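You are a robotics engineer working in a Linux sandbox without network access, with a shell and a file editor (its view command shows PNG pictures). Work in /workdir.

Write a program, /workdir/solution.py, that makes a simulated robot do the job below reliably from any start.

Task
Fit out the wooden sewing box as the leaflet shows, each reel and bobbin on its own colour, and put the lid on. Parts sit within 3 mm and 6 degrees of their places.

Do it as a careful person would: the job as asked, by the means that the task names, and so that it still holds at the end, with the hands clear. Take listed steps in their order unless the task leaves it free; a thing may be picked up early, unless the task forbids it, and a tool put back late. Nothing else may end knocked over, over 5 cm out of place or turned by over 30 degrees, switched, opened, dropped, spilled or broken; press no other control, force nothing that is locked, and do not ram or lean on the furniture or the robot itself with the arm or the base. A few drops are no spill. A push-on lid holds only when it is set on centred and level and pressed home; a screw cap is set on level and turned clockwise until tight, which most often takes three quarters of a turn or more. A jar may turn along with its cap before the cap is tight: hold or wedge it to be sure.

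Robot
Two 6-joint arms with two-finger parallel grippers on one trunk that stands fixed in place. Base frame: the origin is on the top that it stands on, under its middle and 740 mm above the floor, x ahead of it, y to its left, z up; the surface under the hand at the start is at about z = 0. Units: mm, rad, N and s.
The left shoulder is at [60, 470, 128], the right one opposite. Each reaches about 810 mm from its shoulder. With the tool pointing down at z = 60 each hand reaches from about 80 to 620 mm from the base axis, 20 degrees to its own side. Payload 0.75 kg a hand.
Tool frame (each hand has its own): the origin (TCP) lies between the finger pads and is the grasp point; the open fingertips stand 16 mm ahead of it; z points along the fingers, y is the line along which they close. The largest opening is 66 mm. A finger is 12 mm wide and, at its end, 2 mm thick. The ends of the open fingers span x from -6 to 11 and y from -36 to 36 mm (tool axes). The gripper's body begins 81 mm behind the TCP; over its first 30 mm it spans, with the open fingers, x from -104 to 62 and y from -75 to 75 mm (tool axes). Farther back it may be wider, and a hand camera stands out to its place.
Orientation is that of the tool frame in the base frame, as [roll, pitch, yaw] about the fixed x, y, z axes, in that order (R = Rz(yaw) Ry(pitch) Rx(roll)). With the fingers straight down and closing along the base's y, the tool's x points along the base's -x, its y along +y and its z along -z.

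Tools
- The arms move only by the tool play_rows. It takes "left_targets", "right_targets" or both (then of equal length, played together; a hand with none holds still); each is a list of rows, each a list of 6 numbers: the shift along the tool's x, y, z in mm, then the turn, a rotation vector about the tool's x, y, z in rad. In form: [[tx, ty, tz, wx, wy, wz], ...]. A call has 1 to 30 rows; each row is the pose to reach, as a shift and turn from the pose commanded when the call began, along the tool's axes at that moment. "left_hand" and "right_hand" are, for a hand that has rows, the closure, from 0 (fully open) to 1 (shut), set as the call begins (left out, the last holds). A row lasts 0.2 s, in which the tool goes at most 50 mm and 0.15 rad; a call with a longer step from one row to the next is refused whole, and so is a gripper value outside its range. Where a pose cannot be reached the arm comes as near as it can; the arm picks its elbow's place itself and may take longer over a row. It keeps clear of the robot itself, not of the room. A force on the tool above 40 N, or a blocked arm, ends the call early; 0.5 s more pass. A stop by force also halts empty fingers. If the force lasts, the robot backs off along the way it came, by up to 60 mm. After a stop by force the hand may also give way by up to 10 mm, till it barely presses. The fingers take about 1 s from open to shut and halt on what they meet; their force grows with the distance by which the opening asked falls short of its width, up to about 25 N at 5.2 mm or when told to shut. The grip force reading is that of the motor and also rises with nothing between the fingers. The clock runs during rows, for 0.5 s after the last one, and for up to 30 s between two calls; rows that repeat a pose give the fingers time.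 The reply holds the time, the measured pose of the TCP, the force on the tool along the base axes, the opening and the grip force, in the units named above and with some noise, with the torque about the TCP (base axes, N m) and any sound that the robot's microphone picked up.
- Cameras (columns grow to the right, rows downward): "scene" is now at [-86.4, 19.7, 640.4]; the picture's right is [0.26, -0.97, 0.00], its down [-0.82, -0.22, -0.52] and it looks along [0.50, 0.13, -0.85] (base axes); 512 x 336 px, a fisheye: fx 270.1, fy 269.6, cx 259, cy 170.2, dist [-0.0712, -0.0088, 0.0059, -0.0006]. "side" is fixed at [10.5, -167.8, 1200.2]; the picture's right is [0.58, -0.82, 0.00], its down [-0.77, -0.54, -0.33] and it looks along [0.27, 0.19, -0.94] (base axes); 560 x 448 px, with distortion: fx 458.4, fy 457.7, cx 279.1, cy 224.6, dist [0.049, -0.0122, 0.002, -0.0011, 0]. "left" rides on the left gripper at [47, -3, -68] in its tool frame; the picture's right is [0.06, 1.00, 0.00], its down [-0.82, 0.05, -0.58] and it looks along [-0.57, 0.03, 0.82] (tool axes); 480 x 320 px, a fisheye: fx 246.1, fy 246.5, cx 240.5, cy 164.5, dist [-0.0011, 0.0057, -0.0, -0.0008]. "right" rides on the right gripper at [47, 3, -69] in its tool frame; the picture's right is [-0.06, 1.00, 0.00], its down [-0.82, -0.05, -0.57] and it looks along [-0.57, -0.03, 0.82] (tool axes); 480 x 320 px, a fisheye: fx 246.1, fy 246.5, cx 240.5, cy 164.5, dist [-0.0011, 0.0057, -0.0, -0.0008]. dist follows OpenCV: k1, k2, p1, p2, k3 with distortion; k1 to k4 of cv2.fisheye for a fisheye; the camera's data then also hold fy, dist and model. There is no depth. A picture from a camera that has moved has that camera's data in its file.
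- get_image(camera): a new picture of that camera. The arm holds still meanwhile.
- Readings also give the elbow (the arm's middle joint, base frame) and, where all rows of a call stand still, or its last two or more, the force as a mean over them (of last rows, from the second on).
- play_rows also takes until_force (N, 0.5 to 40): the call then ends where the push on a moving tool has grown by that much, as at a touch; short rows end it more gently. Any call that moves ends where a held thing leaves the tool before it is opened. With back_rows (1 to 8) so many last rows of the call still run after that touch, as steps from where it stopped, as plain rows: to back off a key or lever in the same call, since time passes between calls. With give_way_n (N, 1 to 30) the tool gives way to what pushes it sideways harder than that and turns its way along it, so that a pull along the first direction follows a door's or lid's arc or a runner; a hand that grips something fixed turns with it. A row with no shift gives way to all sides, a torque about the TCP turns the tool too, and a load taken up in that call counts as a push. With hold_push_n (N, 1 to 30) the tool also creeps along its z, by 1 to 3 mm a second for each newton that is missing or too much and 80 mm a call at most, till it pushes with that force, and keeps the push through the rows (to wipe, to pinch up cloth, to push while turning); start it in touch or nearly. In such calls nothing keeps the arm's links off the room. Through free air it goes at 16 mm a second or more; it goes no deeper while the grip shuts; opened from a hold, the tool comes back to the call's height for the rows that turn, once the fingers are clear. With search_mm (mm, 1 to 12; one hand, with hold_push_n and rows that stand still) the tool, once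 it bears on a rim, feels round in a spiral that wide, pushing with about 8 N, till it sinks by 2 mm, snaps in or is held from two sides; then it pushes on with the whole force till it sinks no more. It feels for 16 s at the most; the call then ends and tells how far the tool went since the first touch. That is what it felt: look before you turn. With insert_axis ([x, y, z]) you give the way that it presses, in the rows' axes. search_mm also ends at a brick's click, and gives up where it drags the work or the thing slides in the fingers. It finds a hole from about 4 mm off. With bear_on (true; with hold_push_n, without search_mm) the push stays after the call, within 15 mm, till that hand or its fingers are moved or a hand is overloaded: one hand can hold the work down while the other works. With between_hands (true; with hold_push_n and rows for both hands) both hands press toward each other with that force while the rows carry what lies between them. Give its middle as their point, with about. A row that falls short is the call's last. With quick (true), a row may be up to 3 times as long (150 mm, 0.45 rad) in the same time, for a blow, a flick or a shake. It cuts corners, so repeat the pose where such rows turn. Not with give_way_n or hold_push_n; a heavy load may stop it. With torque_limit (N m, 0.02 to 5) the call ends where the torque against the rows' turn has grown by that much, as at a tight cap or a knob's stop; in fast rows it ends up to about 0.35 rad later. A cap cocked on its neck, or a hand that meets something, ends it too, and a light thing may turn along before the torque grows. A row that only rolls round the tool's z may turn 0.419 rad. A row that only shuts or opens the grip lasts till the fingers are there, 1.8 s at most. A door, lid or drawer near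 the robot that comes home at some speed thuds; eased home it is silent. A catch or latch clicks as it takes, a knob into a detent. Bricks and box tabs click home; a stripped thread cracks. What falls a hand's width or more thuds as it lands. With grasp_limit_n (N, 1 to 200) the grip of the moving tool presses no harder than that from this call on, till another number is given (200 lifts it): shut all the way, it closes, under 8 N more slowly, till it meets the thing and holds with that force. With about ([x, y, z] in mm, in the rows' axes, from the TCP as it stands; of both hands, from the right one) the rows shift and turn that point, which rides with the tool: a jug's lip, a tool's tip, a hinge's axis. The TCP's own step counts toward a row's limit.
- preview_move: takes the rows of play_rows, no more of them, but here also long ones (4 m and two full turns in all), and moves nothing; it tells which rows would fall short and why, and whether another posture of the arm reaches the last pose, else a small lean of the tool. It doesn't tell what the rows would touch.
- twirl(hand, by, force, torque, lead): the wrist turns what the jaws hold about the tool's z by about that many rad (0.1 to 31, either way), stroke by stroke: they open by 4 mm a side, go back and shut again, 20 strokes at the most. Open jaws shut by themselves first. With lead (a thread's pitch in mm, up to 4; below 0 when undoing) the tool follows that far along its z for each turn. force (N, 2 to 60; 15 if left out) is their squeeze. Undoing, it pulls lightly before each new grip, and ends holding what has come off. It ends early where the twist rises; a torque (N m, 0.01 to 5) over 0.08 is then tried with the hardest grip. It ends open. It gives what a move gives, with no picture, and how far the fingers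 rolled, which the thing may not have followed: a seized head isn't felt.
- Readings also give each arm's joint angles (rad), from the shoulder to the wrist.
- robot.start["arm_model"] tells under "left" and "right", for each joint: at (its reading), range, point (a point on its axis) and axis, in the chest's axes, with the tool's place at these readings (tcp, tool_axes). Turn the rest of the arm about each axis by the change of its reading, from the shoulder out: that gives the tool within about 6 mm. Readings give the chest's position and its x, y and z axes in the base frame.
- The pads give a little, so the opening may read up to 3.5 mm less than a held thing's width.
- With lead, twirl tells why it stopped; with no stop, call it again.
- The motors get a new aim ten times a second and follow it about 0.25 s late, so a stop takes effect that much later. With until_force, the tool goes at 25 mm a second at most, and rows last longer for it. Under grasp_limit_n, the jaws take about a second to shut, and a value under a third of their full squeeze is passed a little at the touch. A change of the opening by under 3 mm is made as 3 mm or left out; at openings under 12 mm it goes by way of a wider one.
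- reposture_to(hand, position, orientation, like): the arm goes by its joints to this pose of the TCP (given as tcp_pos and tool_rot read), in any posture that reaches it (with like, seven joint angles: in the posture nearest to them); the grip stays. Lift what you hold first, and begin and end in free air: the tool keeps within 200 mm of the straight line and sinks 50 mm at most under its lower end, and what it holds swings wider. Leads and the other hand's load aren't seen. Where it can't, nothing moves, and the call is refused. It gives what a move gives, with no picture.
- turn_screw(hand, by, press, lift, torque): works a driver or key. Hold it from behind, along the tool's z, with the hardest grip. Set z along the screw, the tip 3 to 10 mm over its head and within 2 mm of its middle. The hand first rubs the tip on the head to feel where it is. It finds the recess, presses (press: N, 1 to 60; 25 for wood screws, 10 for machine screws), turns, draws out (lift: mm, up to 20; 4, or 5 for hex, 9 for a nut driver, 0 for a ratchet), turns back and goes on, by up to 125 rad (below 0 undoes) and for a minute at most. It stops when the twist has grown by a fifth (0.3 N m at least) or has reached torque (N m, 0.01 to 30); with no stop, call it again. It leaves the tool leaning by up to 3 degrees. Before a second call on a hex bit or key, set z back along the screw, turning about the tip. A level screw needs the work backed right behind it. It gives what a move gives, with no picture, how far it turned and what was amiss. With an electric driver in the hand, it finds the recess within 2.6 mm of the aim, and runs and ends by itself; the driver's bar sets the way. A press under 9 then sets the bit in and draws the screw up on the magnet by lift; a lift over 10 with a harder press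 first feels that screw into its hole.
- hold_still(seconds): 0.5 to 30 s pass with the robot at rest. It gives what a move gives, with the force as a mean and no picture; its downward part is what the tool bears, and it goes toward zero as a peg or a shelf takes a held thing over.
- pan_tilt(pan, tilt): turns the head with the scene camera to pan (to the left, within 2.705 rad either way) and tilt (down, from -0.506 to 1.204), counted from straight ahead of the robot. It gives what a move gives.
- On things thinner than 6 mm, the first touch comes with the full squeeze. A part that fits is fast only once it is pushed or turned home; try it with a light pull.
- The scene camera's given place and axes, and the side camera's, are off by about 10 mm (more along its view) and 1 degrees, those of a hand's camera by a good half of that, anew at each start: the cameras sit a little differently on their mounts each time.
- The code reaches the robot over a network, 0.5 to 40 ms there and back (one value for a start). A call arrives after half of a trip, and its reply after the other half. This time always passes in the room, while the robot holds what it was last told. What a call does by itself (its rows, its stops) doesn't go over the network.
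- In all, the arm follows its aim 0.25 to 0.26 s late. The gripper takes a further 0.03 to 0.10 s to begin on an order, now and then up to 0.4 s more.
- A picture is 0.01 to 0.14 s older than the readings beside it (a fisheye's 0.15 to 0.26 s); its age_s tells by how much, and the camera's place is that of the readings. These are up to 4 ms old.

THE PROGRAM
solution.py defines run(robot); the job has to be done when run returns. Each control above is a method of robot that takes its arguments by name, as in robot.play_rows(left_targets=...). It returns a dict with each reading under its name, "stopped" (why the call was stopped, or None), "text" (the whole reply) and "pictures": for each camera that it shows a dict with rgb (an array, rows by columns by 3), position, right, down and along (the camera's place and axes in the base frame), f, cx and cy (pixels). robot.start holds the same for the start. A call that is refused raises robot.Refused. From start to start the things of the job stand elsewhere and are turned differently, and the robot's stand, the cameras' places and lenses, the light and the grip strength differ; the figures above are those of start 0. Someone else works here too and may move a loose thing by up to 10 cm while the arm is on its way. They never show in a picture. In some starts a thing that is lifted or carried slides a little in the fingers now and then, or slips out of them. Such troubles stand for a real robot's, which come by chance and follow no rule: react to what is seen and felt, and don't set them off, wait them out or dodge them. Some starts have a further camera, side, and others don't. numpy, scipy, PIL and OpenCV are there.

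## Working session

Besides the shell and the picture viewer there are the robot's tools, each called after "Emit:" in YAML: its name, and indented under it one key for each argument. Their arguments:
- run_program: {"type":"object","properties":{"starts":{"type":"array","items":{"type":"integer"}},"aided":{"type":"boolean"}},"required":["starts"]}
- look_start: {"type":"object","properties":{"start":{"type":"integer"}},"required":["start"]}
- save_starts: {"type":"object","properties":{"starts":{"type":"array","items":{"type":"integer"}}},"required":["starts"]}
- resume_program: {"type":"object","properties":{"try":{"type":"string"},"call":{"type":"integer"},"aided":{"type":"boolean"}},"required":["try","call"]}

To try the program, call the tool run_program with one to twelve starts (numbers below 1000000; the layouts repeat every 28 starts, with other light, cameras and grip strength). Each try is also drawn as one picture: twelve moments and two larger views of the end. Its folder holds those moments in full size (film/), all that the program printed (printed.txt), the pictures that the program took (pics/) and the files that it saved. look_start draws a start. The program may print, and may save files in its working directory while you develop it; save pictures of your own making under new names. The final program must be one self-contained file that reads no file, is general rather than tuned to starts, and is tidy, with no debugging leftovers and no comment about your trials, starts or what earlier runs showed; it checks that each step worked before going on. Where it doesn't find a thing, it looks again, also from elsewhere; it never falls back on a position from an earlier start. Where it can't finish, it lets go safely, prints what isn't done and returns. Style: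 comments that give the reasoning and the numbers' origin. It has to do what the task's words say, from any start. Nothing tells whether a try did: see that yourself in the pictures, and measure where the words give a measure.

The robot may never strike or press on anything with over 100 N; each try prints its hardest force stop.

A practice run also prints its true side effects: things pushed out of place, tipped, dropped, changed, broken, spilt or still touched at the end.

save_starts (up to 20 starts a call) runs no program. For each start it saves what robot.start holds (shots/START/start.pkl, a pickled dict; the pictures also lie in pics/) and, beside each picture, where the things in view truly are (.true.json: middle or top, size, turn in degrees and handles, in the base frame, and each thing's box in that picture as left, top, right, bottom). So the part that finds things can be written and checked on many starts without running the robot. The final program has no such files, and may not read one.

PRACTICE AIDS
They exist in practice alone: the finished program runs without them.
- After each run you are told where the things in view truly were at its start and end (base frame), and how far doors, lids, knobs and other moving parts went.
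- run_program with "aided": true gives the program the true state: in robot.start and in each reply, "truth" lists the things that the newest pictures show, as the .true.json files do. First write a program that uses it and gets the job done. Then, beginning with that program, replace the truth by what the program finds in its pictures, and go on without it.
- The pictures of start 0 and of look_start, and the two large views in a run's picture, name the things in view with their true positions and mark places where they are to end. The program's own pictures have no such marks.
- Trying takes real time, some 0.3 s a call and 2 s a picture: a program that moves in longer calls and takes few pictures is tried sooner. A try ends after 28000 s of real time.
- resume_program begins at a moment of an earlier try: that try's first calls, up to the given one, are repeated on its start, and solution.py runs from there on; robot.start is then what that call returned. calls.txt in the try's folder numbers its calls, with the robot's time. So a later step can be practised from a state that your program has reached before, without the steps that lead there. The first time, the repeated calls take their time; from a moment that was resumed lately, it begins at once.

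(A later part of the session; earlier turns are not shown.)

```bash
cd /workdir && cat src/d_chain.py src/e_things.py
```

```text
# ----------------------------------------------------------------------------------------------
# The arms' geometry (from robot.start["arm_model"] and the task's figures)
# ----------------------------------------------------------------------------------------------
SHOULDER = {"left": np.array([60.0, 470.0, 128.0]), "right": np.array([60.0, -470.0, 128.0])}
ELBOW_OUT, UPPER_ARM, FOREARM, HAND = 59.5, 300.0, 300.0, 199.8
# Of the seven readings the third is idle, and the left arm counts its turns about z the other way.
JOINTS = [0, 1, 3, 4, 5, 6]
SENSE = {"left": np.array([-1, 1, 1, -1, 1, -1]), "right": np.ones(6)}
# The joints' ranges, less a margin for the lead that the aim needs. Past 1.34 rad toward the
# middle the robot holds its waist back for its own safety; the elbow and the wrist stay bent.
RANGE = {"left": np.array([[-1.32, -1.73, 0.36, -2.97, 0.2, -2.97], [1.2, 1.14, 3.0, 2.97, 2.14, 2.97]]),
         "right": np.array([[-1.2, -1.73, 0.36, -2.97, 0.2, -2.97], [1.32, 1.14, 3.0, 2.97, 2.14, 2.97]])}
CAMERA = {"left": pose((47, -3, -68.85), rot((-0.4903, -0.4616, 1.4586))),
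          "right": pose((47, 2.9, -68.5), rot((-0.4689, -0.4979, 1.5734)))}


def chain(side, q):
    """The tool's pose, and a point on each joint's axis with that axis."""
    R, p, points, axes = np.eye(3), SHOULDER[side], [], []
    links = ((0, 0, 0), (ELBOW_OUT, 0, UPPER_ARM), (0, 0, FOREARM), (0, 0, 0), (0, 0, 0), (0, 0, HAND))
    for angle, k, link in zip(q, (2, 1, 1, 2, 1, 2), links):
        points.append(p)
        axes.append(R[:, k])
        R = R @ rot(np.eye(3)[k] * angle)
        p = p + R @ link
    return pose(p, R), np.array(points), np.array(axes)


def jacobian(side, q, point):
    """How a point that rides with the tool shifts, and the tool turns, with each joint."""
    _, points, axes = chain(side, q)
    return np.c_[np.cross(axes, point - points), axes].T


def joints_for(side, T):
    """The elbow-up joint angles for one or many tool poses; NaN where the wrist is out of reach."""
    wrist = T[..., :3, 3] - HAND * T[..., :3, 2] - SHOULDER[side]
    out, high, upper = np.hypot(wrist[..., 0], wrist[..., 1]), wrist[..., 2], np.hypot(ELBOW_OUT, UPPER_ARM)
    cos = (out ** 2 + high ** 2 - upper ** 2 - FOREARM ** 2) / (2 * upper * FOREARM)
    bend, crook = np.arccos(np.where(np.abs(cos) < 1, cos, np.nan)), np.arctan2(ELBOW_OUT, UPPER_ARM)
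    waist = np.arctan2(wrist[..., 1], wrist[..., 0])
    shoulder = np.arctan2(out, high) - np.arctan2(FOREARM * np.sin(bend), upper + FOREARM * np.cos(bend)) - crook
    c, s = np.cos(waist)[..., None], np.sin(waist)[..., None]
    x, y, z = c * T[..., 0, :3] + s * T[..., 1, :3], c * T[..., 1, :3] - s * T[..., 0, :3], T[..., 2, :3]
    c, s = np.cos(shoulder + bend + crook)[..., None], np.sin(shoulder + bend + crook)[..., None]
    x, z = c * x - s * z, s * x + c * z
    return np.stack([waist, shoulder, bend + crook, np.arctan2(y[..., 2], x[..., 2]),
                     np.arccos(np.clip(z[..., 2], -1, 1)), np.arctan2(z[..., 1], -z[..., 0])], -1)


def slack(side, q):
    """How far the joints are from the nearest end of a range; below zero where they are past it."""
    return np.nan_to_num(np.minimum(q - RANGE[side][0], RANGE[side][1] - q).min(-1), nan=-1.0)


def pointing(yaw=0.0, tilt=0.0):
    """The tool's axes: the hand camera looks toward yaw, and the fingers swing that way by tilt."""
    return rot((0, 0, yaw)) @ rot((0, np.pi - tilt, 0))


# ----------------------------------------------------------------------------------------------
# The kit. Sizes in mm, as measured in hand-camera pictures; z = 0 is each thing's underside.
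# ----------------------------------------------------------------------------------------------
COLOURS = {"yellow": (200, 160, 45), "green": (72, 114, 65), "blue": (66, 80, 122), "red": (160, 55, 47)}
# Places in the box, as the leaflet shows them: x along it, y toward the side with the reels.
FLOOR, BLOCK_TOP, POST_TOP, LINER_TOP, RIM = 10.3, 38.0, 29.7, 62.1, 67.7
REEL_PEGS = {"yellow": (-68, 44), "green": (68, 44), "blue": (108, 44), "red": (-108, 44)}
BOBBIN_PINS = {"yellow": (19, 63), "green": (-19, 25), "blue": (19, 25), "red": (-19, 63)}
TAPE_RING, CUSHION_RING, NEEDLE_SOCKET, THIMBLE_POST = (88, -44), (-88, -44), (20, -44), (-20, -44)


def box_shape():
    s, slot = Shape(), 2.15
    s.block((-135, 135), (-91, 91), (2.7, FLOOR), FELT, edges=False).solid((-135, 135), (-91, 91), (0, FLOOR))
    for k in (-1, 1):
        s.block((-140, 140), sorted((k * 90.7, k * 96)), (2.7, RIM), WOOD, 0.5)
        s.block(sorted((k * 134.7, k * 140)), (-90.7, 90.7), (2.7, RIM), WOOD, 0.5)
        for x in ((-134.7, -44 - slot), (-44 + slot, 44 - slot), (44 + slot, 134.7)):
            s.block(x, sorted((k * 86, k * 90.7)), (FLOOR, LINER_TOP), WOOD, 0.5)
        for y in ((-86, -slot), (slot, 86)):
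            s.block(sorted((k * 130, k * 134.7)), y, (FLOOR, LINER_TOP), WOOD, 0.5)
        # The slots for the dividers lie in shadow.
        for x in (-44, 44):
            s.block((x - slot, x + slot), sorted((k * 86.1, k * 90.7)), (FLOOR, 59), DIM, 0.5, False)
        s.block(sorted((k * 130.1, k * 134.7)), (-slot, slot), (FLOOR, 59), DIM, 0.5, False)
        for x, y, top in ((130, 86, LINER_TOP), (135, 91, RIM)):
            s.solid((-140, 140), (k * y, k * 96), (0, top)).solid((k * x, k * 140), (-96, 96), (0, top))
    s.block((-38, 38), (6, 82), (FLOOR, BLOCK_TOP), WOOD, 0.45).solid((-38, 38), (6, 82), (0, BLOCK_TOP))
    for colour, (x, y) in REEL_PEGS.items():
        s.turned(x, y, [(17.1, FLOOR + 0.2), (5.3, FLOOR + 0.2)], COLOURS[colour])
        s.turned(x, y, [(2.8, FLOOR), (2.8, 42.3), (1.6, 43.8), (0, 43.8)], WOOD).post(x, y, (0, 44), 3)
    for colour, (x, y) in BOBBIN_PINS.items():
        s.turned(x, y, [(13.7, BLOCK_TOP + 0.2), (4.3, BLOCK_TOP + 0.2)], COLOURS[colour])
        s.turned(x, y, [(2.3, BLOCK_TOP), (2.3, 50.8), (1.3, 51.8), (0, 51.8)], BRASS).post(x, y, (0, 52), 3)
    for place, inner, outer, top in ((TAPE_RING, 25.35, 29.1, 18.4), (CUSHION_RING, 25.35, 29.1, 18.4),
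                                     (NEEDLE_SOCKET, 10.25, 13.45, 30.3)):
        s.turned(*place, [(outer, FLOOR), (outer, top), (inner, top), (inner, FLOOR)], WOOD, 0.45)
        s.post(*place, (0, top), outer)
    s.turned(*THIMBLE_POST, [(11.9, FLOOR), (11.9, POST_TOP), (5, POST_TOP), (5, 46.8), (0, 46.8)], WOOD, 0.5)
    return s.post(*THIMBLE_POST, (0, POST_TOP), 12).post(*THIMBLE_POST, (0, 47), 5)


def rack_shape():
    s, colour = Shape(), (185, 150, 100)
    s.block((-75, 75), (-48, 48), (0, 8), colour, 0.55).solid((-75, 75), (-48, 48), (0, 8))
    for x in (-55, 55):
        for y in ((-48, -34.4), (-29.6, -2.4), (2.4, 29.6), (34.4, 48)):
            s.block((x - 8, x + 8), y, (8, 26), colour, 0.55)
        s.solid((x - 8, x + 8), (-48, 48), (0, 26))
    return s


def board_shape():
    """The board that the bobbins come on, with its row of pins, row of pegs, post and ring."""
    s, colour = Shape(), (215, 182, 126)
    s.block((-104, 104), (-123, 123), (0, 8), colour, 0.55).solid((-104, 104), (-123, 123), (0, 8))
    for x, y, r, top in [(x, y, 2, top) for x, top in ((8, 24), (71, 22)) for y in (-90, -30, 30, 90)] + [(-61, 27, 3.5, 22)]:
        s.turned(x, y, [(r, 8), (r, top), (0, top)], WOOD, 0.45).post(x, y, (0, top), r + 0.5)
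    return s.turned(-62, -22, [(12.7, 8), (12.7, 24), (10.2, 24), (10.2, 8)], WOOD, 0.4).post(-62, -22, (0, 24), 13)


def leaflet_shape():
    """The card, drawn lying flat, with its pictures; LEAFLET_LEAN stands it up, facing along -x."""
    s, dark, pale = Shape(), (115, 85, 50), (165, 135, 105)
    s.block((-208, 208), (4, 305), (-2, 0), PAPER).solid((-208, 208), (0, 305), (-40, 0))
    for u, v, colour in (((-168, -96), (197, 247), dark), ((-33, 37), (197, 247), pale), ((99, 169), (197, 247), pale),
                         ((-168, -96), (109, 159), pale), ((-64, 69), (102, 163), pale), ((99, 169), (109, 159), pale),
                         ((-168, -98), (21, 72), pale), ((-42, 48), (25, 87), dark), ((86, 186), (16, 84), dark),
                         ((-196, 107), (279, 297), (140, 128, 112))):
        s.block(u, v, (0, 0.01), colour)
    return s


class Part(Shape):
    """A shape that gets picked up and fitted.

    width: between the pads. holds: places (x, z) on it for the pads, the best first.
    Heights above its seat: at gate it can catch on the box, under free it is past that, at drop it is let go.
    clear: a score above which a picture surely shows it."""

    def __init__(self, width, height, colour, holds, gate, free, drop, half_length=0.0):
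        super().__init__()
        self.width, self.height, self.holds, self.half_length = width, height, holds, half_length
        self.colour, self.gate, self.free, self.clear = colour, gate, free, 0.75
        self.round, self.flips, self.topples = not half_length, False, 90 * DEG
        # The poses, in its seat's axes, in which it may be let go. A wide part leaves the fingers
        # little room: if need be it is let go higher, or leaning.
        self.leaves = [pose(UP * drop)] + [pose(UP * (drop + 4), rot(np.array(w) * 5 * DEG)) for w in (
            (0, 0, 0), (1, 1, 0), (1, -1, 0), (-1, 1, 0), (-1, -1, 0)) if width > 40]
        if self.round:
            self.post(0, 0, (0, height), width / 2)

    def outline(self, profile, colour, shade=0.6):
        return self.turned(0, 0, profile, colour, shade)


def reel_shape(colour):
    s = Part(28, 44, colour, [(0, 35), (0, 27)], gate=33.5, free=29, drop=3)
    s.flips = True
    for z, k in ((0, 1), (44, -1)):
        s.outline([(3.25, z), (4.4, z)], WOOD).outline([(4.4, z), (11.3, z)], colour)
        s.outline([(11.3, z), (13.9, z + k * 0.5), (13.9, z + k * 3.05), (12.95, z + k * 3.05)], WOOD, 0.7)
    return s.outline([(3.25, 0), (3.25, 44)], DIM).outline([(12.95, 3.05), (12.95, 40.95)], colour, 0.5)


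def bobbin_shape(colour):
    s = Part(20.4, 12, colour, [(0, 10)], gate=13.8, free=9.5, drop=3)
    s.flips = True
    s.outline([(2.9, 12), (10.15, 12), (10.15, 11), (9.65, 11), (9.65, 1), (10.15, 1)], colour, 0.6)
    return s.outline([(10.15, 1), (10.15, 0), (2.9, 0)], colour, 0.4).outline([(2.9, 0), (2.9, 12)], DIM)


def tape_shape():
    s = Part(48.5, 21, (215, 125, 136), [(0, 18.5)], gate=8.1, free=14, drop=5.5)
    s.outline([(0, 0), (22, 0), (24.25, 1.7), (24.25, 17.1), (20.8, 20.5), (7.7, 20.5)], s.colour, 0.7)
    return s.outline([(7.7, 20.5), (7.7, 21), (0, 21)], (215, 205, 185))


def needle_case_shape():
    s = Part(17.5, 50.5, (95, 68, 45), [(0, 40), (0, 31)], gate=20, free=15, drop=3)
    s.dull = True
    s.outline([(0, 0), (7.3, 0), (8.6, 1.5), (8.6, 31), (8.75, 31)], s.colour, 0.7)
    s.outline([(8.75, 31), (8.75, 34)], BRASS, 0.8)
    return s.outline([(8.75, 34), (8.75, 45.8), (7.3, 49), (0, 50.5)], s.colour, 0.7)


def thimble_shape():
    s = Part(18, 22, (195, 185, 168), [(0, 14)], gate=17, free=12, drop=2)
    s.shiny, s.topples, s.clear = True, 96 * DEG, 0.62
    s.outline([(8.3, 0), (9.6, 0), (9.5, 2), (6.5, 20.8), (0, 22)], s.colour, 0.58)
    return s.outline([(8.3, 0), (5.5, 20), (0, 20)], (50, 46, 42))


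def pincushion_shape():
    s = Part(48.6, 34.5, (145, 47, 44), [(0, 19.5)], gate=8.1, free=14, drop=5)
    s.outline([(0, 0), (12, 0), (17.5, 2.5), (21, 5.5), (23, 9), (24.3, 14), (24.3, 18), (23.6, 22), (22, 27),
               (19.5, 30), (16.5, 32), (12, 33.7), (7.1, 34.5)], s.colour, 0.8)
    return s.outline([(7.1, 34.5), (0, 34.5)], (65, 90, 58))


def divider_shape(half_length, notches, notched_above):
    holds = [(x, 36.5) for x in (0, -20, 20, -35, 35, -55, 55, -66, 66) if not notched_above or abs(abs(x) - 44) > 15]
    colour = (185, 150, 100)
    s = Part(4, 44, colour, holds, gate=51.8, free=50.3, drop=0, half_length=half_length)
    whole, cut = ((0, 22), (22, 44)) if notched_above else ((22, 44), (0, 22))
    s.block((-half_length, half_length), (-2, 2), whole, colour, 0.55)
    ends = [-half_length, *[x + k * 2.3 for x in notches for k in (-1, 1)], half_length]
    for x in zip(ends[::2], ends[1::2]):
        s.block(x, (-2, 2), cut, colour, 0.55)
    return s.solid((-half_length, half_length), (-2, 2), (0, 44))


def lid_shape():
    colour = (200, 150, 90)
    s = Part(28, 36, colour, [(0, 26)], gate=5.6, free=4.1, drop=0, half_length=134)
    for k in (-1, 1):
        s.block((-134, 134), sorted((k * 69.9, k * 89.8)), (0, 7), colour, 0.5)
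        s.block(sorted((k * 114, k * 134)), (-69.9, 69.9), (0, 7), colour, 0.5)
    s.block((-11, 11), (-69.9, 69.9), (0, 7), colour, 0.5).solid((-134, 134), (-90, 90), (0, 7)).post(0, 0, (0, 37), 14)
    return s.outline([(7, 7), (7, 13.2), (12.4, 19), (14.1, 24), (13.9, 29), (11.2, 34.2), (0, 36)], (75, 45, 28), 0.8)


BOX, RACK, BOARD, LEAFLET, LID = box_shape(), rack_shape(), board_shape(), leaflet_shape(), lid_shape()
LONG_DIVIDER, SHORT_DIVIDER = divider_shape(133.8, (-44, 44), True), divider_shape(89.8, (0,), False)
LEAFLET_LEAN = pose(R=rot((0, 0, -np.pi / 2)) @ rot((60 * DEG, 0, 0)))


class Thing:
    """A shape in the room at the pose T (None while unknown), perhaps with a seat in the box.

    score: how well a hand camera's picture last bore that pose out. last: where it was before it went missing."""

    def __init__(self, name, shape, seat=None):
        self.name, self.shape, self.seat = name, shape, seat
        self.T, self.score, self.last, self.not_at = None, 0.0, None, []
        self.seated = self.handled = False

    def lose(self):
        self.last = self.last if self.T is None else self.T
        self.T, self.seated, self.score = None, False, 0.0

    @property
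    def middle(self):
        return apply(self.T, (0, 0, self.shape.height / 2))


def kit():
    """The things to fit, in the leaflet's order."""
    things = [Thing("long divider", LONG_DIVIDER, flat_pose(0, 0, FLOOR))]
    things += [Thing("short divider", SHORT_DIVIDER, flat_pose(x, 0, FLOOR, np.pi / 2)) for x in (-44, 44)]
    things += [Thing(c + " reel", reel_shape(COLOURS[c]), flat_pose(*p, FLOOR)) for c, p in REEL_PEGS.items()]
    things += [Thing(c + " bobbin", bobbin_shape(COLOURS[c]), flat_pose(*p, BLOCK_TOP)) for c, p in BOBBIN_PINS.items()]
    return things + [Thing("tape measure", tape_shape(), flat_pose(*TAPE_RING, FLOOR)),
                     Thing("needle case", needle_case_shape(), flat_pose(*NEEDLE_SOCKET, FLOOR)),
                     Thing("thimble", thimble_shape(), flat_pose(*THIMBLE_POST, POST_TOP)),
                     Thing("pincushion", pincushion_shape(), flat_pose(*CUSHION_RING, FLOOR)),
                     Thing("lid", LID, flat_pose(0, 0, LINER_TOP))]
```

```bash
cd /workdir && cat src/f_arm.py src/g_box.py
```

```text
# ----------------------------------------------------------------------------------------------
# Calibration: where the hands truly are
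# ----------------------------------------------------------------------------------------------
class Rig:
    """A Kalman filter over what the readings don't tell, fed by pictures of the fingers and the box.

    For each arm: six joint offsets, the error of the camera's mount, a shift of the base; then the
    box's x, y and heading. The first spreads are those that the task gives for these errors."""
    FIRST = {"left": 0, "right": 15}

    def __init__(self):
        arm = [0.015] * 3 + [0.035] * 3 + [4.0] * 3 + [0.008] * 3 + [1.5] * 3
        self.x, self.P = np.zeros(33), np.diag(np.square(arm + arm + [1.0, 1.0, 1.0]))

    def share_of(self, side, x=None):
        return (self.x if x is None else x)[self.FIRST[side]:][:15]

    def tool(self, side, q, x=None):
        x = self.share_of(side, x)
        return shifted(chain(side, q + x[:6])[0], x[12:])

    def joints(self, side, T):
        """The readings at which the tool is truly at T (one pose or many)."""
        x, T = self.share_of(side), T.copy()
        T[..., :3, 3] -= x[12:]
        return joints_for(side, T) - x[:6]

    def mount(self, side, x=None):
        x = self.share_of(side, x)
        return CAMERA[side] @ pose(x[6:9], rot(x[9:12]))

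    def camera(self, side, q, x=None):
        return self.tool(side, q, x) @ self.mount(side, x)

    def box(self, x=None):
        x = self.x if x is None else x
        return flat_pose(x[30], x[31], 0, x[32])

    def put_box(self, T, spread):
        self.x[30:], self.P[30:], self.P[:, 30:] = (*T[:2, 3], heading(T)), 0, 0
        self.loosen_box(spread)

    def loosen_box(self, spread):
        """The box may have slid by this many mm, at its middle or at its ends."""
        self.P[30:, 30:] += np.diag(np.square([spread, spread, spread / 140]))

    def slope(self, misfit, x):
        base = misfit(x)
        return base, np.stack([(misfit(x + d) - base) / 1e-5 for d in np.eye(33) * 1e-5], 1)

    def surprise(self, misfit, noise):
        r, J = self.slope(misfit, self.x)
        return r @ np.linalg.solve(J @ self.P @ J.T + noise, r)

    def learn(self, misfit, noise):
        """Take in that misfit(x) is zero within the covariance noise."""
        x = self.x
        for _ in range(2):
            r, J = self.slope(misfit, x)
            gain = self.P @ J.T @ np.linalg.inv(J @ self.P @ J.T + noise)
            x = self.x - gain @ (r + J @ (self.x - x))
        keep = np.eye(33) - gain @ J
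        self.x, self.P = x, keep @ self.P @ keep.T + gain @ noise @ gain.T


# ----------------------------------------------------------------------------------------------
# One arm
# ----------------------------------------------------------------------------------------------
FULL_OPENING = 66.0
# A finger's corners in the tool's axes, y counted outward from its pad: the blade, then the knuckle.
BLADE = np.array([(8.5, 0, 16.5), (-1.7, 0, 16.5), (8.5, 2, 16.5), (-1.7, 2, 16.5),
                  (-26, 6.8, -50), (19, 5.5, -36), (19, 25.5, -36), (-24, 28, -45)])
KNUCKLE = np.array([(x, y, z) for x, z in ((17, -31), (23, -38), (25, -48), (19, -70), (-26, -70), (-26, -50))
                    for y in (6, 30)])


class Trouble(Exception):
    """A step did not go as planned."""


class Arm:
    def __init__(self, robot, rig, side):
        self.robot, self.rig, self.side = robot, rig, side
        self.tweak, self.mate, self.plan = np.eye(4), None, None
        # What the hand holds, and that thing's pose in the tool's axes: now, and as first measured.
        self.held, self.hold, self.first_hold = None, np.eye(4), np.eye(4)
        self.read(robot.start)
        self.aim = self.q.copy()
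        self.way, self.rested, self.synced = np.zeros(6), 3, False

    def read(self, reply):
        """The joints' own readings come in steps of 1.5 mrad; the tool's pose tells their angles more finely."""
        side = self.side
        coarse = np.array(reply[side + "_joint angles"])[JOINTS] * SENSE[side]
        R = Rotation.from_euler("xyz", reply[side + "_tool_rot"]).as_matrix()
        fine = joints_for(side, pose(reply[side + "_tcp_pos"], R))
        self.q = fine if norm(fine - coarse) < 0.03 else coarse
        self.width, self.force = reply[side + "_grip_width"], np.array(reply[side + "_force"])

    @property
    def tool(self):
        return self.tweak @ self.rig.tool(self.side, self.q)

    def joints(self, T):
        return self.rig.joints(self.side, inv(self.tweak) @ T)

    def lag(self, q, way):
        """How far the joints stay off their aim after moving forward (way 1) or back (way -1)."""
        # In mrad, from the readings. The shoulder's sag and friction grow as the elbow swings out.
        out = ELBOW_OUT * np.cos(q[1]) + UPPER_ARM * np.sin(q[1])
        middle = np.array([0.5, 14 + 0.05 * out, 6.5, 0, 0.5, 0.5])
        half = np.array([2.4, 15.5 + 0.019 * out, 7.3, 2.6, 4.2, 2.6])
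        return (middle - half * way) / 1000

    def sync(self):
        """Give the arm an aim outright: rows count from the last aim, which a stop leaves unknown.

        If the robot refuses, where the arm stands is taken for its aim till after the next move."""
        self.aim = self.q - self.lag(self.q, 0)
        T = chain(self.side, self.aim)[0]
        try:
            self.read(self.robot.reposture_to(
                hand=self.side, position=T[:3, 3].tolist(),
                orientation=Rotation.from_matrix(T[:3, :3]).as_euler("xyz").tolist(),
                like=np.insert(self.aim * SENSE[self.side], 2, 0).tolist()))
            self.synced = True
        except self.robot.Refused:
            self.synced = False

    def play(self, aims, **options):
        """Aim the joints at each of these angles in turn, a row each."""
        for i in range(0, len(aims), 30):
            part, back = aims[i:i + 30], inv(chain(self.side, self.aim)[0])
            rows = [gap(back @ chain(self.side, q)[0], np.eye(4)).tolist() for q in part]
            try:
                reply = self.robot.play_rows(**{self.side + "_targets": rows}, **options)
            except self.robot.Refused as refusal:
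                raise Trouble(str(refusal))
            self.read(reply)
            self.mate.read(reply)
            # A picture is up to 0.26 s old and the arm 0.25 s late: three still rows make up for that.
            same = [np.array_equal(q, part[-1]) for q in [self.aim, *part]]
            self.aim, self.rested = part[-1], sum(same) - 1 + (self.rested if all(same) else 0)
            if reply["stopped"] or "out of reach" in reply["text"]:
                self.sync()
                self.mate.sync()
                raise Trouble(reply["stopped"] or "the arm was held back")
        if not self.synced:
            self.sync()

    def follow(self, path, speed, rest=0, bias=0.0, **options):
        """Go through closely spaced joint angles, at most speed mm a row, leading each joint by its lag."""
        path = np.array(path)
        if not np.isfinite(path).all():
            raise Trouble("the pose is out of reach")
        poses = [chain(self.side, q)[0] for q in path]
        steps = np.array([gap(b, a) for a, b in zip(poses, poses[1:])])
        cost = np.r_[0, np.cumsum(np.maximum(norm(steps[:, :3], axis=1) / speed, norm(steps[:, 3:], axis=1) / 0.12))]
        at = np.linspace(0, cost[-1], int(cost[-1]) + 2)
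        path = np.stack([np.interp(at, cost, path[:, j]) for j in range(6)], 1)
        aims = [self.aim]
        for before, q in zip(path, path[1:]):
            moves = np.abs(q - before) > 3e-4
            self.way = np.where(moves, np.sign(q - before), self.way)
            aim = q - self.lag(q, self.way) - bias
            d = gap(chain(self.side, aim)[0], chain(self.side, aims[-1])[0])
            n = int(max(norm(d[:3]) / 46, norm(d[3:]) / 0.14)) + 1
            aims += list(np.linspace(aims[-1], aim, n + 1)[1:])
        self.play(aims[1:] + aims[-1:] * rest, **options)

    def line(self, T, speed=30, rest=0, **options):
        """Go straight to T. What the joints now lag by more than expected, they are taken to keep."""
        here = self.tool
        d = gap(T, here)
        n = int(max(norm(d[:3]) / 10, norm(d[3:]) / 0.05)) + 2
        path = self.joints(np.array([step(here, d * k) for k in np.linspace(0, 1, n)]))
        bias = np.clip(self.q - self.aim - self.lag(self.q, self.way), -0.004, 0.004)
        self.follow(path, speed, rest, bias / 2, **options)

    def come_down(self, T):
        """Go to T by way of 7 mm above it: that takes up the joints' friction as creeping down will need it."""
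        self.line(raised(T, 7), 20)
        self.line(T, 8, 3)

    def creep(self, frame, goal, stride=1.0, sway=0.0):
        """Lower a frame that rides with the tool onto goal, steering by the readings after each stride.

        With sway it circles that many mm off its line, to find an opening that it bears on.
        Returns False if it is held up by 6 mm, which comes to a push of some 10 N."""
        top = (self.tool @ frame)[2, 3] - goal[2, 3]
        wanted, count = raised(goal, top), int(max(top, 0) / stride) + 1
        for k in range(1, count + 1):
            here, before = self.tool @ frame, wanted
            miss = gap(before, here)
            if miss[2] < -6:
                return False
            wanted = shifted(goal, (sway * np.cos(0.9 * k), sway * np.sin(0.9 * k), top * (1 - k / count)))
            # Each new aim comes with a random error of 0.4 mm, so only part of a miss is made up for.
            d = self.joints(wanted @ inv(frame)) - self.joints(before @ inv(frame)) + np.linalg.solve(
                jacobian(self.side, self.q, here[:3, 3]), miss * (0.4, 0.4, 0.2, 0.2, 0.2, 0.4))
            if not np.isfinite(d).all():
                raise Trouble("the pose is out of reach")
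            # A joint that turns back has to take up its friction first; those that bear weight keep going one way.
            way = np.where(np.abs(d) > 3e-4, np.sign(d), self.way)
            d += (0.45, 0, 0, 0.45, 0, 0.45) * (self.lag(self.q, self.way) - self.lag(self.q, way))
            self.way = way
            self.play([self.aim + np.clip(d, -0.04, 0.04)])
        return True

    def reaches(self, T):
        """Whether the robot would let the tool go straight to T: it keeps the arm off its own parts."""
        row = gap(inv(chain(self.side, self.aim)[0]) @ chain(self.side, self.joints(T))[0], np.eye(4))
        return "short by" not in self.robot.preview_move(**{self.side + "_targets": [row.tolist()]})["text"]

    def opened(self, width):
        """The argument that sets the fingers' opening in a move."""
        return {self.side + "_hand": float(np.clip(1 - width / FULL_OPENING, 0, 1))}

    def grip(self, width):
        self.play([self.aim], **self.opened(width))

    def holds(self, part):
        """Whether the opening suits the part: it reads up to 3.5 mm less than what is held."""
        return max(part.width - 5, 1.2) < self.width < part.width + 2

    def fingers(self, points):
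        """Points given for one finger, on both, in the tool's axes."""
        return [(points + (0, self.width / 2, 0)) * (1, k, 1) for k in (-1, 1)]

    def look(self):
        """A picture from the hand's camera, with the fingers masked out."""
        if self.rested < 3:
            self.play([self.aim] * (3 - self.rested))
        view = View(self.robot.get_image(camera=self.side)["pictures"][self.side])
        view.q = joints_for(self.side, view.T @ inv(CAMERA[self.side]))
        view.side, view.T = self.side, self.tweak @ self.rig.camera(self.side, view.q)
        hidden = np.zeros((view.h, view.w), np.uint8)
        for corners in self.fingers(BLADE) + self.fingers(KNUCKLE):
            P = (corners[:, None, None] + np.linspace(0, 1, 5)[:, None] * (corners - corners[:, None])[:, :, None])
            uv = view.pixels(apply(inv(self.rig.mount(self.side)), P.reshape(-1, 3)))
            cv2.fillConvexPoly(hidden, cv2.convexHull(np.round(uv).astype(np.int32)), 1)
        view.lens, view.free = view.free, view.free & (cv2.dilate(hidden, np.ones((3, 3))) == 0)
        return view

    def learn_mount(self, view):
        """Find the camera's place on the hand from the two long edges of each finger's outline."""
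        P, D, change = [], [], []
        for a, b, inward in (((-1.9, 0.05, 16), (-12.85, 3.1, -14), -1), ((8.4, 2.1, 16), (14.3, 15.5, -14), 1)):
            ends = self.fingers(np.array([a, b], float))
            for k, (a, b) in zip((-1, 1), ends):
                P.append(a + np.outer(np.linspace(0.05, 0.9, 25), b - a))
                D.append(np.tile(unit(b - a), (25, 1)))
                change.append(np.tile(k * inward * (tone(TABLE) - tone(BLACK)), (25, 1)))
        own = copy.copy(view)
        own.T, own.free = self.rig.mount(self.side), view.lens
        edges = Edges(own, np.vstack(P), np.vstack(D), np.vstack(change))
        begins = [edges.slid(pose(own.T[:3, 2] * depth), 27) for depth in (-8, 0, 8)]
        fit = max((Fit(lambda T: [edges], np.eye(4), information(5, 0.008), (10, 6, 4, 2), T) for T in begins),
                  key=lambda f: f.share)
        if fit.share > 0.8:
            seen = inv(own.T) @ fit.T
            self.rig.learn(lambda x: gap(self.rig.mount(self.side, x) @ seen, np.eye(4)),
                           np.linalg.inv(fit.info + information(50, 0.1)) + np.linalg.inv(information(0.3, 0.001)))
        return fit


def see_box(rig, arm, view, others=(), slide=0):
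    """Fit the box to a hand camera's picture and calibrate by it. Returns the fit, or None if it isn't there."""
    view.T, guess = rig.camera(arm.side, view.q), rig.box()
    seen = inv(view.T) @ guess

    def misfit(x):
        return gap(rig.camera(arm.side, view.q, x) @ seen, rig.box(x))

    # What the calibration can't explain: 0.3 mm and 1 mrad at the camera.
    lever = np.eye(6)
    lever[:3, 3:] = -skew(guess[:3, 3] - view.T[:3, 3])
    play = lever @ np.linalg.inv(information(0.3, 0.001)) @ lever.T
    J = rig.slope(misfit, rig.x)[1]
    prior = np.linalg.inv(J @ rig.P @ J.T + play + np.linalg.inv(information((3, 3, 0.1), (1e-4, 1e-4, 0.02))))
    fit = Fit(lambda T: [visible_edges(view, BOX, T, others)], guess, prior, (4, 2))
    if slide or fit.count > 150 and fit.share < 0.62:
        # In a posture that the calibration hasn't met, the box may show some 15 px off.
        edges, turns = visible_edges(view, BOX, guess, others, 5), np.arange(-5, 6) * 0.015 if slide else (-0.015, 0, 0.015)
        if len(edges) > 50:
            fit = max(fit, Fit(lambda T: [visible_edges(view, BOX, T, others)], guess, prior, (10, 6, 3, 2),
                               edges.slid(guess, slide or 16, turns)), key=lambda f: f.share)
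    if fit.count < 150 or fit.share < 0.55:
        return None
    seen, noise = inv(view.T) @ fit.T, np.linalg.inv(fit.info + information(50, 0.2)) + play
    rig.loosen_box(0.1)
    fit.surprise = rig.surprise(misfit, noise)
    if fit.surprise > 25:
        rig.loosen_box(10)
    rig.learn(misfit, noise)
    view.box_seen = seen
    anchor(rig, arm, view)
    return fit


def anchor(rig, arm, view):
    """Near the box, the picture tells better where the hand is than the calibration does."""
    if view.box_seen is not None:
        view.T = rig.box() @ inv(view.box_seen)
        arm.tweak = view.T @ inv(rig.camera(arm.side, view.q))
```

```bash
cd /workdir && cat src/g_match.py src/h_room.py
```

```text
# ----------------------------------------------------------------------------------------------
# Searching a picture for a shape
# ----------------------------------------------------------------------------------------------
def level_grid(centre, half, grain):
    """Points of a level square round centre, grain mm apart: half of them to each side."""
    x, y = np.mgrid[-half:half + 1, -half:half + 1] * float(grain)
    return np.stack([x, y, 0 * x], -1) + centre


def extent(group):
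    """The middle and the level radius of a group [(shape, pose), ...], and the height of its top."""
    corners = np.array([(i, j, k) for i in (-1, 1) for j in (-1, 1) for k in (-1, 1)])
    P = np.vstack([apply(T, s[:3] + corners * (s[3:6] + s[6] * np.array([1, 1, 0])))
                   for shape, T in group for s in np.array(shape.solids)])
    middle = (P.min(0) + P.max(0)) / 2
    return middle, norm((P - middle)[:, :2], axis=1).max(), P[:, 2].max()


def explain(view, scene):
    """Draw a scene as the view should show it, at half size, and keep the tones that it leaves unexplained."""
    uv = np.stack(np.mgrid[0.5:view.h:2, 0.5:view.w:2][::-1], -1)
    shown = view.sees(uv, 0)
    colour, view.behind = np.tile(np.float32(TABLE), (*shown.shape, 1)), np.full(shown.shape, -2)
    _, colour[shown], view.behind[shown] = cast(scene, view.T[:3, 3], view.rays(uv[shown]) @ view.T[:3, :3].T)
    view.drawn = tone(cv2.resize(cv2.GaussianBlur(colour, (0, 0), 0.5), (view.w, view.h))).astype(np.float32)
    rest = tone(view.smooth).astype(np.float32) - view.drawn
    # The bare table, where there is some within reach, tells the brightness and the colour cast.
    P = view.on_level(uv, 0)
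    bare = (view.behind == -1) & (P[..., 0] > 0) & (P[..., 0] < 680) & (np.abs(P[..., 1] - 30) < 520)
    view.rest = (rest - np.median(rest[::2, ::2][bare if bare.sum() > 500 else shown], axis=0)) * view.free[..., None]
    view.behind = view.behind.repeat(2, 0).repeat(2, 1)


def match(view, group, poses, reach, grain, others=()):
    """Slide drawings of a group of shapes, in poses at about one place, over what is unexplained in the view.

    Both are laid on a level through the group's middle, where a shift of the thing is one of its picture.
    Returns the best correlation and pose within reach mm for each, the best first."""
    scenes = [[(shape, T @ place) for shape, place in group] for T in poses]
    eye, found, play = view.T[:3, 3], [], int(reach / grain)
    middle, radius, top = extent(sum(scenes, []))
    slant = norm((middle - eye)[:2]) / max(eye[2] - top, 30)
    half = int((radius + min(slant * (top - middle[2]), radius)) / grain) + 3
    size, rays = (2 * half + 1,) * 2, unit(level_grid(middle, half, grain).reshape(-1, 3) - eye)
    far, backdrop, _ = cast(others, eye, rays)
    uv = view.project(level_grid(middle, half + play, grain))
    seen = view.sample(uv, view.rest) * view.sees(uv)[..., None].astype(np.float32)
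    layers = [np.ascontiguousarray(a) for a in (*seen.transpose(2, 0, 1), (seen ** 2).sum(2))]
    for T, scene in zip(poses, scenes):
        near, colour, which = cast(scene, eye, rays)
        own = ((which >= 0) & (near < far)).reshape(size)
        if own.sum() < 20:
            continue
        drawn = (tone(colour) - tone(backdrop)).reshape(*size, 3) * own[..., None]
        drawn = cv2.GaussianBlur(drawn.astype(np.float32), (0, 0), 0.7)
        # The thing and a seam of three points round it count; what lies farther off may be anything.
        mask = cv2.dilate(own.astype(np.float32), cv2.getStructuringElement(cv2.MORPH_ELLIPSE, (7, 7)))
        drawn = (drawn - drawn[mask > 0].mean(0)) * mask[..., None]
        sums = [cv2.matchTemplate(a, mask, cv2.TM_CCORR) for a in layers]
        spread, own_spread = sums[3] - (sums[0] ** 2 + sums[1] ** 2 + sums[2] ** 2) / mask.sum(), (drawn ** 2).sum()
        # A picture with less than 0.7 of the drawing's contrast is not made up for.
        score = cv2.matchTemplate(seen, drawn, cv2.TM_CCORR) / np.sqrt(own_spread * np.maximum(spread, own_spread / 2))
        i, j = np.unravel_index(score.argmax(), score.shape)
        found.append((score[i, j], shifted(T, np.array([i - play, j - play, 0]) * grain)))
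    return sorted(found, key=lambda f: -f[0])


def sharp_edges(view):
    """For each pixel, how clearly a sharp edge passes (0 to 1), as a complex number with twice its angle.

    Doubling makes dark-to-light and light-to-dark alike; what counts as clear is set by the picture's grain."""
    if view.sharp is None:
        light = np.log(view.smooth.sum(2) + 36)
        light = cv2.GaussianBlur(light, (0, 0), 0.7) - cv2.GaussianBlur(light, (0, 0), 2.2)
        slope = cv2.Sobel(light, -1, 1, 0) + 1j * cv2.Sobel(light, -1, 0, 1)
        view.sharp = slope ** 2 / (np.abs(slope) ** 2 + (2 * np.median(np.abs(slope[view.free]))) ** 2) * view.free
    return view.sharp


def match_outline(view, shape, poses, reach, others=()):
    """As match, for a shiny thing: its shades change with the light, so only its outline counts."""
    found = []
    for T in poses:
        edges, middle = visible_edges(view, shape, T, others, 1.5), apply(T, (0, 0, shape.height / 2))
        if len(edges) < 20:
            continue
        uv, _, across = edges.where(T)
        play = int(reach * view.f / norm(middle - view.T[:3, 3]))
        slides = np.mgrid[-play:play + 1, -play:play + 1].reshape(2, -1).T
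        col, row = (np.round(uv).astype(int) + slides[:, None]).T
        score = ((across @ (1, -1j)) ** 2 @ sharp_edges(view)[row.clip(0, view.h - 1), col.clip(0, view.w - 1)]).real
        place = view.on_level(view.project(middle) + slides[score.argmax()], middle[2])
        found.append((score.max() / len(uv), shifted(T, place - middle)))
    return sorted(found, key=lambda f: -f[0])


def grown(mask, pixels):
    return cv2.dilate(mask.astype(np.uint8), cv2.getStructuringElement(cv2.MORPH_ELLIPSE, (2 * pixels + 1,) * 2)) > 0


def peaks(strength, apart, least):
    """The rows and columns of a picture's peaks, the highest first."""
    rows, cols = np.nonzero((strength == cv2.dilate(strength, np.ones((int(apart) | 1,) * 2))) & (strength > least))
    order = np.argsort(-strength[rows, cols])
    return rows[order], cols[order]


def blobs(view, usable, part):
    """Pixels of an explained view round which a part's colour suits better than the drawing's, the clearest first."""
    # Brightness counts for little, as shadows change it too; at half size that is quick and exact enough.
    rest, drawn = view.rest[::2, ::2] * np.float32((0.6, 1, 1)), view.drawn[::2, ::2]
    expected = np.float32((tone(np.array(part.colour) * 0.85) - drawn) * (0.6, 1, 1))
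    along = (rest * expected).sum(2)
    likeness = np.clip(2 * along / ((expected ** 2).sum(2) + 0.01), 0, 1)
    likeness *= np.clip((along / (norm(rest, axis=2) * norm(expected, axis=2) + 1e-6) - 0.7) / 0.25, 0, 1)
    size = part.width * view.f / max(view.T[2, 3], 100) / 8
    near, wide = (cv2.GaussianBlur(likeness * (usable & view.free)[::2, ::2], (0, 0), s) for s in (size, 3 * size))
    rows, cols = peaks(near - wide, 5 * size, 0.08)
    return 2.0 * np.c_[cols, rows]


def glints(view, usable):
    """Pixels of an explained view round which lie sharp edges that the drawing lacks, the clearest first."""
    drawn = grown(norm(cv2.morphologyEx(view.drawn, cv2.MORPH_GRADIENT, np.ones((3, 3))), axis=2) > 0.06, 2)
    # The robot's own parts are black, under a third as bright as the table.
    black = grown(~grown(view.rest[..., 0] + view.drawn[..., 0] > tone(np.array(TABLE) / 3)[0], 5), 10)
    weight = (usable & ~drawn & ~black & ~grown(~view.free, 3)).astype(np.float32)
    size, sharp = np.clip(1500 / view.T[2, 3], 4, 10), sharp_edges(view) * weight
    # A thing's outline runs all ways; what runs one way only is a long edge or the wood's grain.
    all_ways, real, imaginary = (cv2.GaussianBlur(np.float32(a), (0, 0), size) for a in (np.abs(sharp) ** 3, sharp.real, sharp.imag))
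    rows, cols = peaks(all_ways - 0.5 * np.hypot(real, imaginary), 4 * size, 0.05)
    return np.c_[cols, rows].astype(float)


def turned_about(T, turns):
    return [step(T, np.r_[0, 0, 0, 0, 0, turn]) for turn in turns]


def find_wall(view, axis, scene):
    """Where the bright table ends at a dark wall, ahead (axis 0) or to the left (axis 1); or None."""
    across, along = np.arange(480.0, 900, 3), np.arange(-500.0 if axis == 0 else 0, 700, 10)
    P = np.zeros((len(along), len(across), 3))
    P[..., axis], P[..., 1 - axis] = across, along[:, None]
    uv = view.project(P)
    light, shown = np.log(view.sample(uv).sum(2) + 30), view.sees(uv)
    shown &= (cast(scene, view.T[:3, 3], unit(P.reshape(-1, 3) - view.T[:3, 3]))[2] < 0).reshape(shown.shape)
    both = shown[:, :-6] & shown[:, 6:]
    fall = (np.clip(light[:, :-6] - light[:, 6:], -0.4, 0.4) * both).sum(0) / np.maximum(both.sum(0), 20)
    fall = np.convolve(fall, np.ones(5) / 5, "same")
    return across[fall.argmax() + 3] if fall.max() > 0.15 else None


# ----------------------------------------------------------------------------------------------
# What stands in the room, and how near to it a pose takes the arm
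# ----------------------------------------------------------------------------------------------
def hand_balls(opening):
    """Balls (x, y, z, radius) that cover the hand; those of the body hold 10 mm to spare."""
    balls = []
    for h in (0, 4, 9, 14, 20, 27, 34, 42, 50, 62, 75):
        k = min(h, 50)
        for x in np.linspace(-1.7 - 0.365 * k, 8.5 + 0.2 * k + 0.3 * (h - k), 3 + k // 12):
            for y in (0.1 * k, 2 + 0.45 * k):
                balls += [(x, sign * (opening / 2 + y), 16.5 - h, 0) for sign in (-1, 1)]
    balls += [(x, y, -98, 27) for x in (-12, 12) for y in (-58, -29, 0, 29, 58)]
    balls += [(46, 0, -82, 30), (-76, -12, -122, 42), (-76, 12, -122, 42), (-35, 0, -130, 45), (0, 0, -145, 50)]
    return np.array(balls, float)


def link_balls(side, T, q):
    """Balls that cover the wrist, the forearm and the upper arm for each pose T with joints q.

    The upper arm is a crook, whose corner stands out behind the robot when the arm folds."""
    c, s, cos, sin = np.cos(q[:, 0]), np.sin(q[:, 0]), np.cos(q[:, 1]), np.sin(q[:, 1])
    corner, across = SHOULDER[side] + UPPER_ARM * np.c_[sin * c, sin * s, cos], 30 * np.c_[-s, c, 0 * c]
    elbow, wrist = corner + ELBOW_OUT * np.c_[cos * c, cos * s, -sin], T[:, :3, 3] - HAND * T[:, :3, 2]
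    centres = [wrist + k * (elbow - wrist) for k in (0, 0.25, 0.5, 0.75, 1)] + [(corner + SHOULDER[side]) / 2]
    return np.stack(centres + [corner + across, corner - across], 1), np.array([50.0] * 6 + [32] * 2)


def arm_figure(side, T, q, opening):
    """An arm with its tool at T as a shape, for the other arm to see and to keep clear of."""
    s, sizes = Shape(), [((-30, 30), (-76, 76), (-118, -80)), ((20, 64), (-20, 20), (-110, -62)),
                         ((-105, 45), (-35, 35), (-165, -92)), ((-35, 35), (-35, 35), (-235, -160))]
    for low, high in ((0, 10), (10, 22), (22, 36), (36, 50), (50, 90)):
        h = min(high, 55)
        sizes += [((-2 - 0.365 * h, 9 + 0.2 * h), sorted((k * opening / 2, k * (opening / 2 + 2 + 0.45 * h))),
                   (17 - high, 17 - low)) for k in (-1, 1)]
    for size in sizes:
        s.block(*size, BLACK, 1, False).solid(*size)
    for x, y, z in apply(inv(T), link_balls(side, T[None], q[None])[0][0]):
        s.post(x, y, (z - 40, z + 40), 40)
    return s, T


def outline_balls(part):
    """Points round the underside and the top of a part."""
    if part.round:
        a = np.arange(8) * np.pi / 4
        ring = part.width / 2 * np.c_[np.cos(a), np.sin(a)]
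    else:
        x, y = part.solids[0][3:5]
        ring = np.array([(i, j) for i in np.linspace(-x, x, 13) for j in np.linspace(-y, y, 2 + int(y / 15))])
    return np.array([(*p, z, 0) for p in ring for z in (0, 2 * part.solids[0][5])])


def clearances(shape, T, P, radii):
    """For each set of balls in P (sets x balls x 3), its distance from each solid of a shape, up to 30 mm."""
    S, Q = np.array(shape.solids), apply(inv(T), np.nan_to_num(P))
    half = S[:, 3:6] + S[:, 6:] * (1, 1, 0)
    reach = radii[:, None] + 30
    sets, balls = np.nonzero(((Q > (S[:, :3] - half).min(0) - reach) & (Q < (S[:, :3] + half).max(0) + reach)).all(2))
    result = np.full((len(P), len(S)), 30.0)
    if len(sets):
        x, y, z = (np.abs(Q[sets, balls, k:k + 1] - S[:, k]).astype(np.float32) - S[:, k + 3].astype(np.float32)
                   for k in range(3))
        level = np.hypot(np.maximum(x, 0), np.maximum(y, 0)) + np.minimum(np.maximum(x, y), 0) - S[:, 6].astype(np.float32)
        d = np.hypot(np.maximum(level, 0), np.maximum(z, 0)) + np.minimum(np.maximum(level, z), 0)
        which, first = np.unique(sets, return_index=True)
        result[which] = np.minimum(np.minimum.reduceat(d - radii[balls, None], first), 30)
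    return result


class Room:
    def __init__(self, rig):
        self.rig, self.kit = rig, kit()
        self.box, self.rack = Thing("box", BOX), Thing("rack", RACK)
        self.board, self.leaflet = Thing("board", BOARD), Thing("leaflet", LEAFLET)
        self.walls, self.refused = {}, []
        # The table, and the mast of the robot's head, which leans back from its foot.
        self.ground = Shape().solid((-900, 900), (-900, 900), (-100, 0))
        self.ground.post(10, 0, (0, 130), 52).post(-20, 0, (0, 700), 45)
        self.feet = Shape().turned(10, 0, [(52, 0), (52, 30), (30, 30), (30, 300), (0, 300)], BLACK, 1)
        for x, y, _ in SHOULDER.values():
            self.feet.post(x, y, (0, 8), 102).post(x, y, (0, 75), 67).post(x, y, (0, 190), 62)
            self.feet.turned(x, y, [(102, 0), (102, 8), (67, 8), (62, 190), (0, 190)], BLACK, 1)

    def things(self, but=()):
        """All things whose places are known; what sits in the box goes with it."""
        self.box.T = self.rig.box()
        for thing in self.kit:
            if thing.seated:
                thing.T = self.box.T @ thing.seat
        return [t for t in (self.box, self.rack, self.board, self.leaflet, *self.walls.values(), *self.kit)
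                if t.T is not None and t not in but]

    def scene(self, but=()):
        return [(t.shape, t.T) for t in self.things(but)]

    def distances(self, P, radii, but=(), more=()):
        scene = [(self.ground, np.eye(4)), *self.scene(but), *more]
        return np.hstack([clearances(shape, T, P, radii) for shape, T in scene])

    def hand_distances(self, side, T, q, balls, but=(), more=()):
        """The distance from every solid for each pose T of a hand covered by these balls."""
        P = T[:, None, :3, 3] + np.einsum("nij,bj->nbi", T[:, :3, :3], balls[:, :3])
        links, radii = link_balls(side, T, q)
        return np.c_[self.distances(np.concatenate([P, links], 1), np.r_[balls[:, 3], radii], but, more),
                     clearances(self.feet, np.eye(4), P, balls[:, 3])]
```

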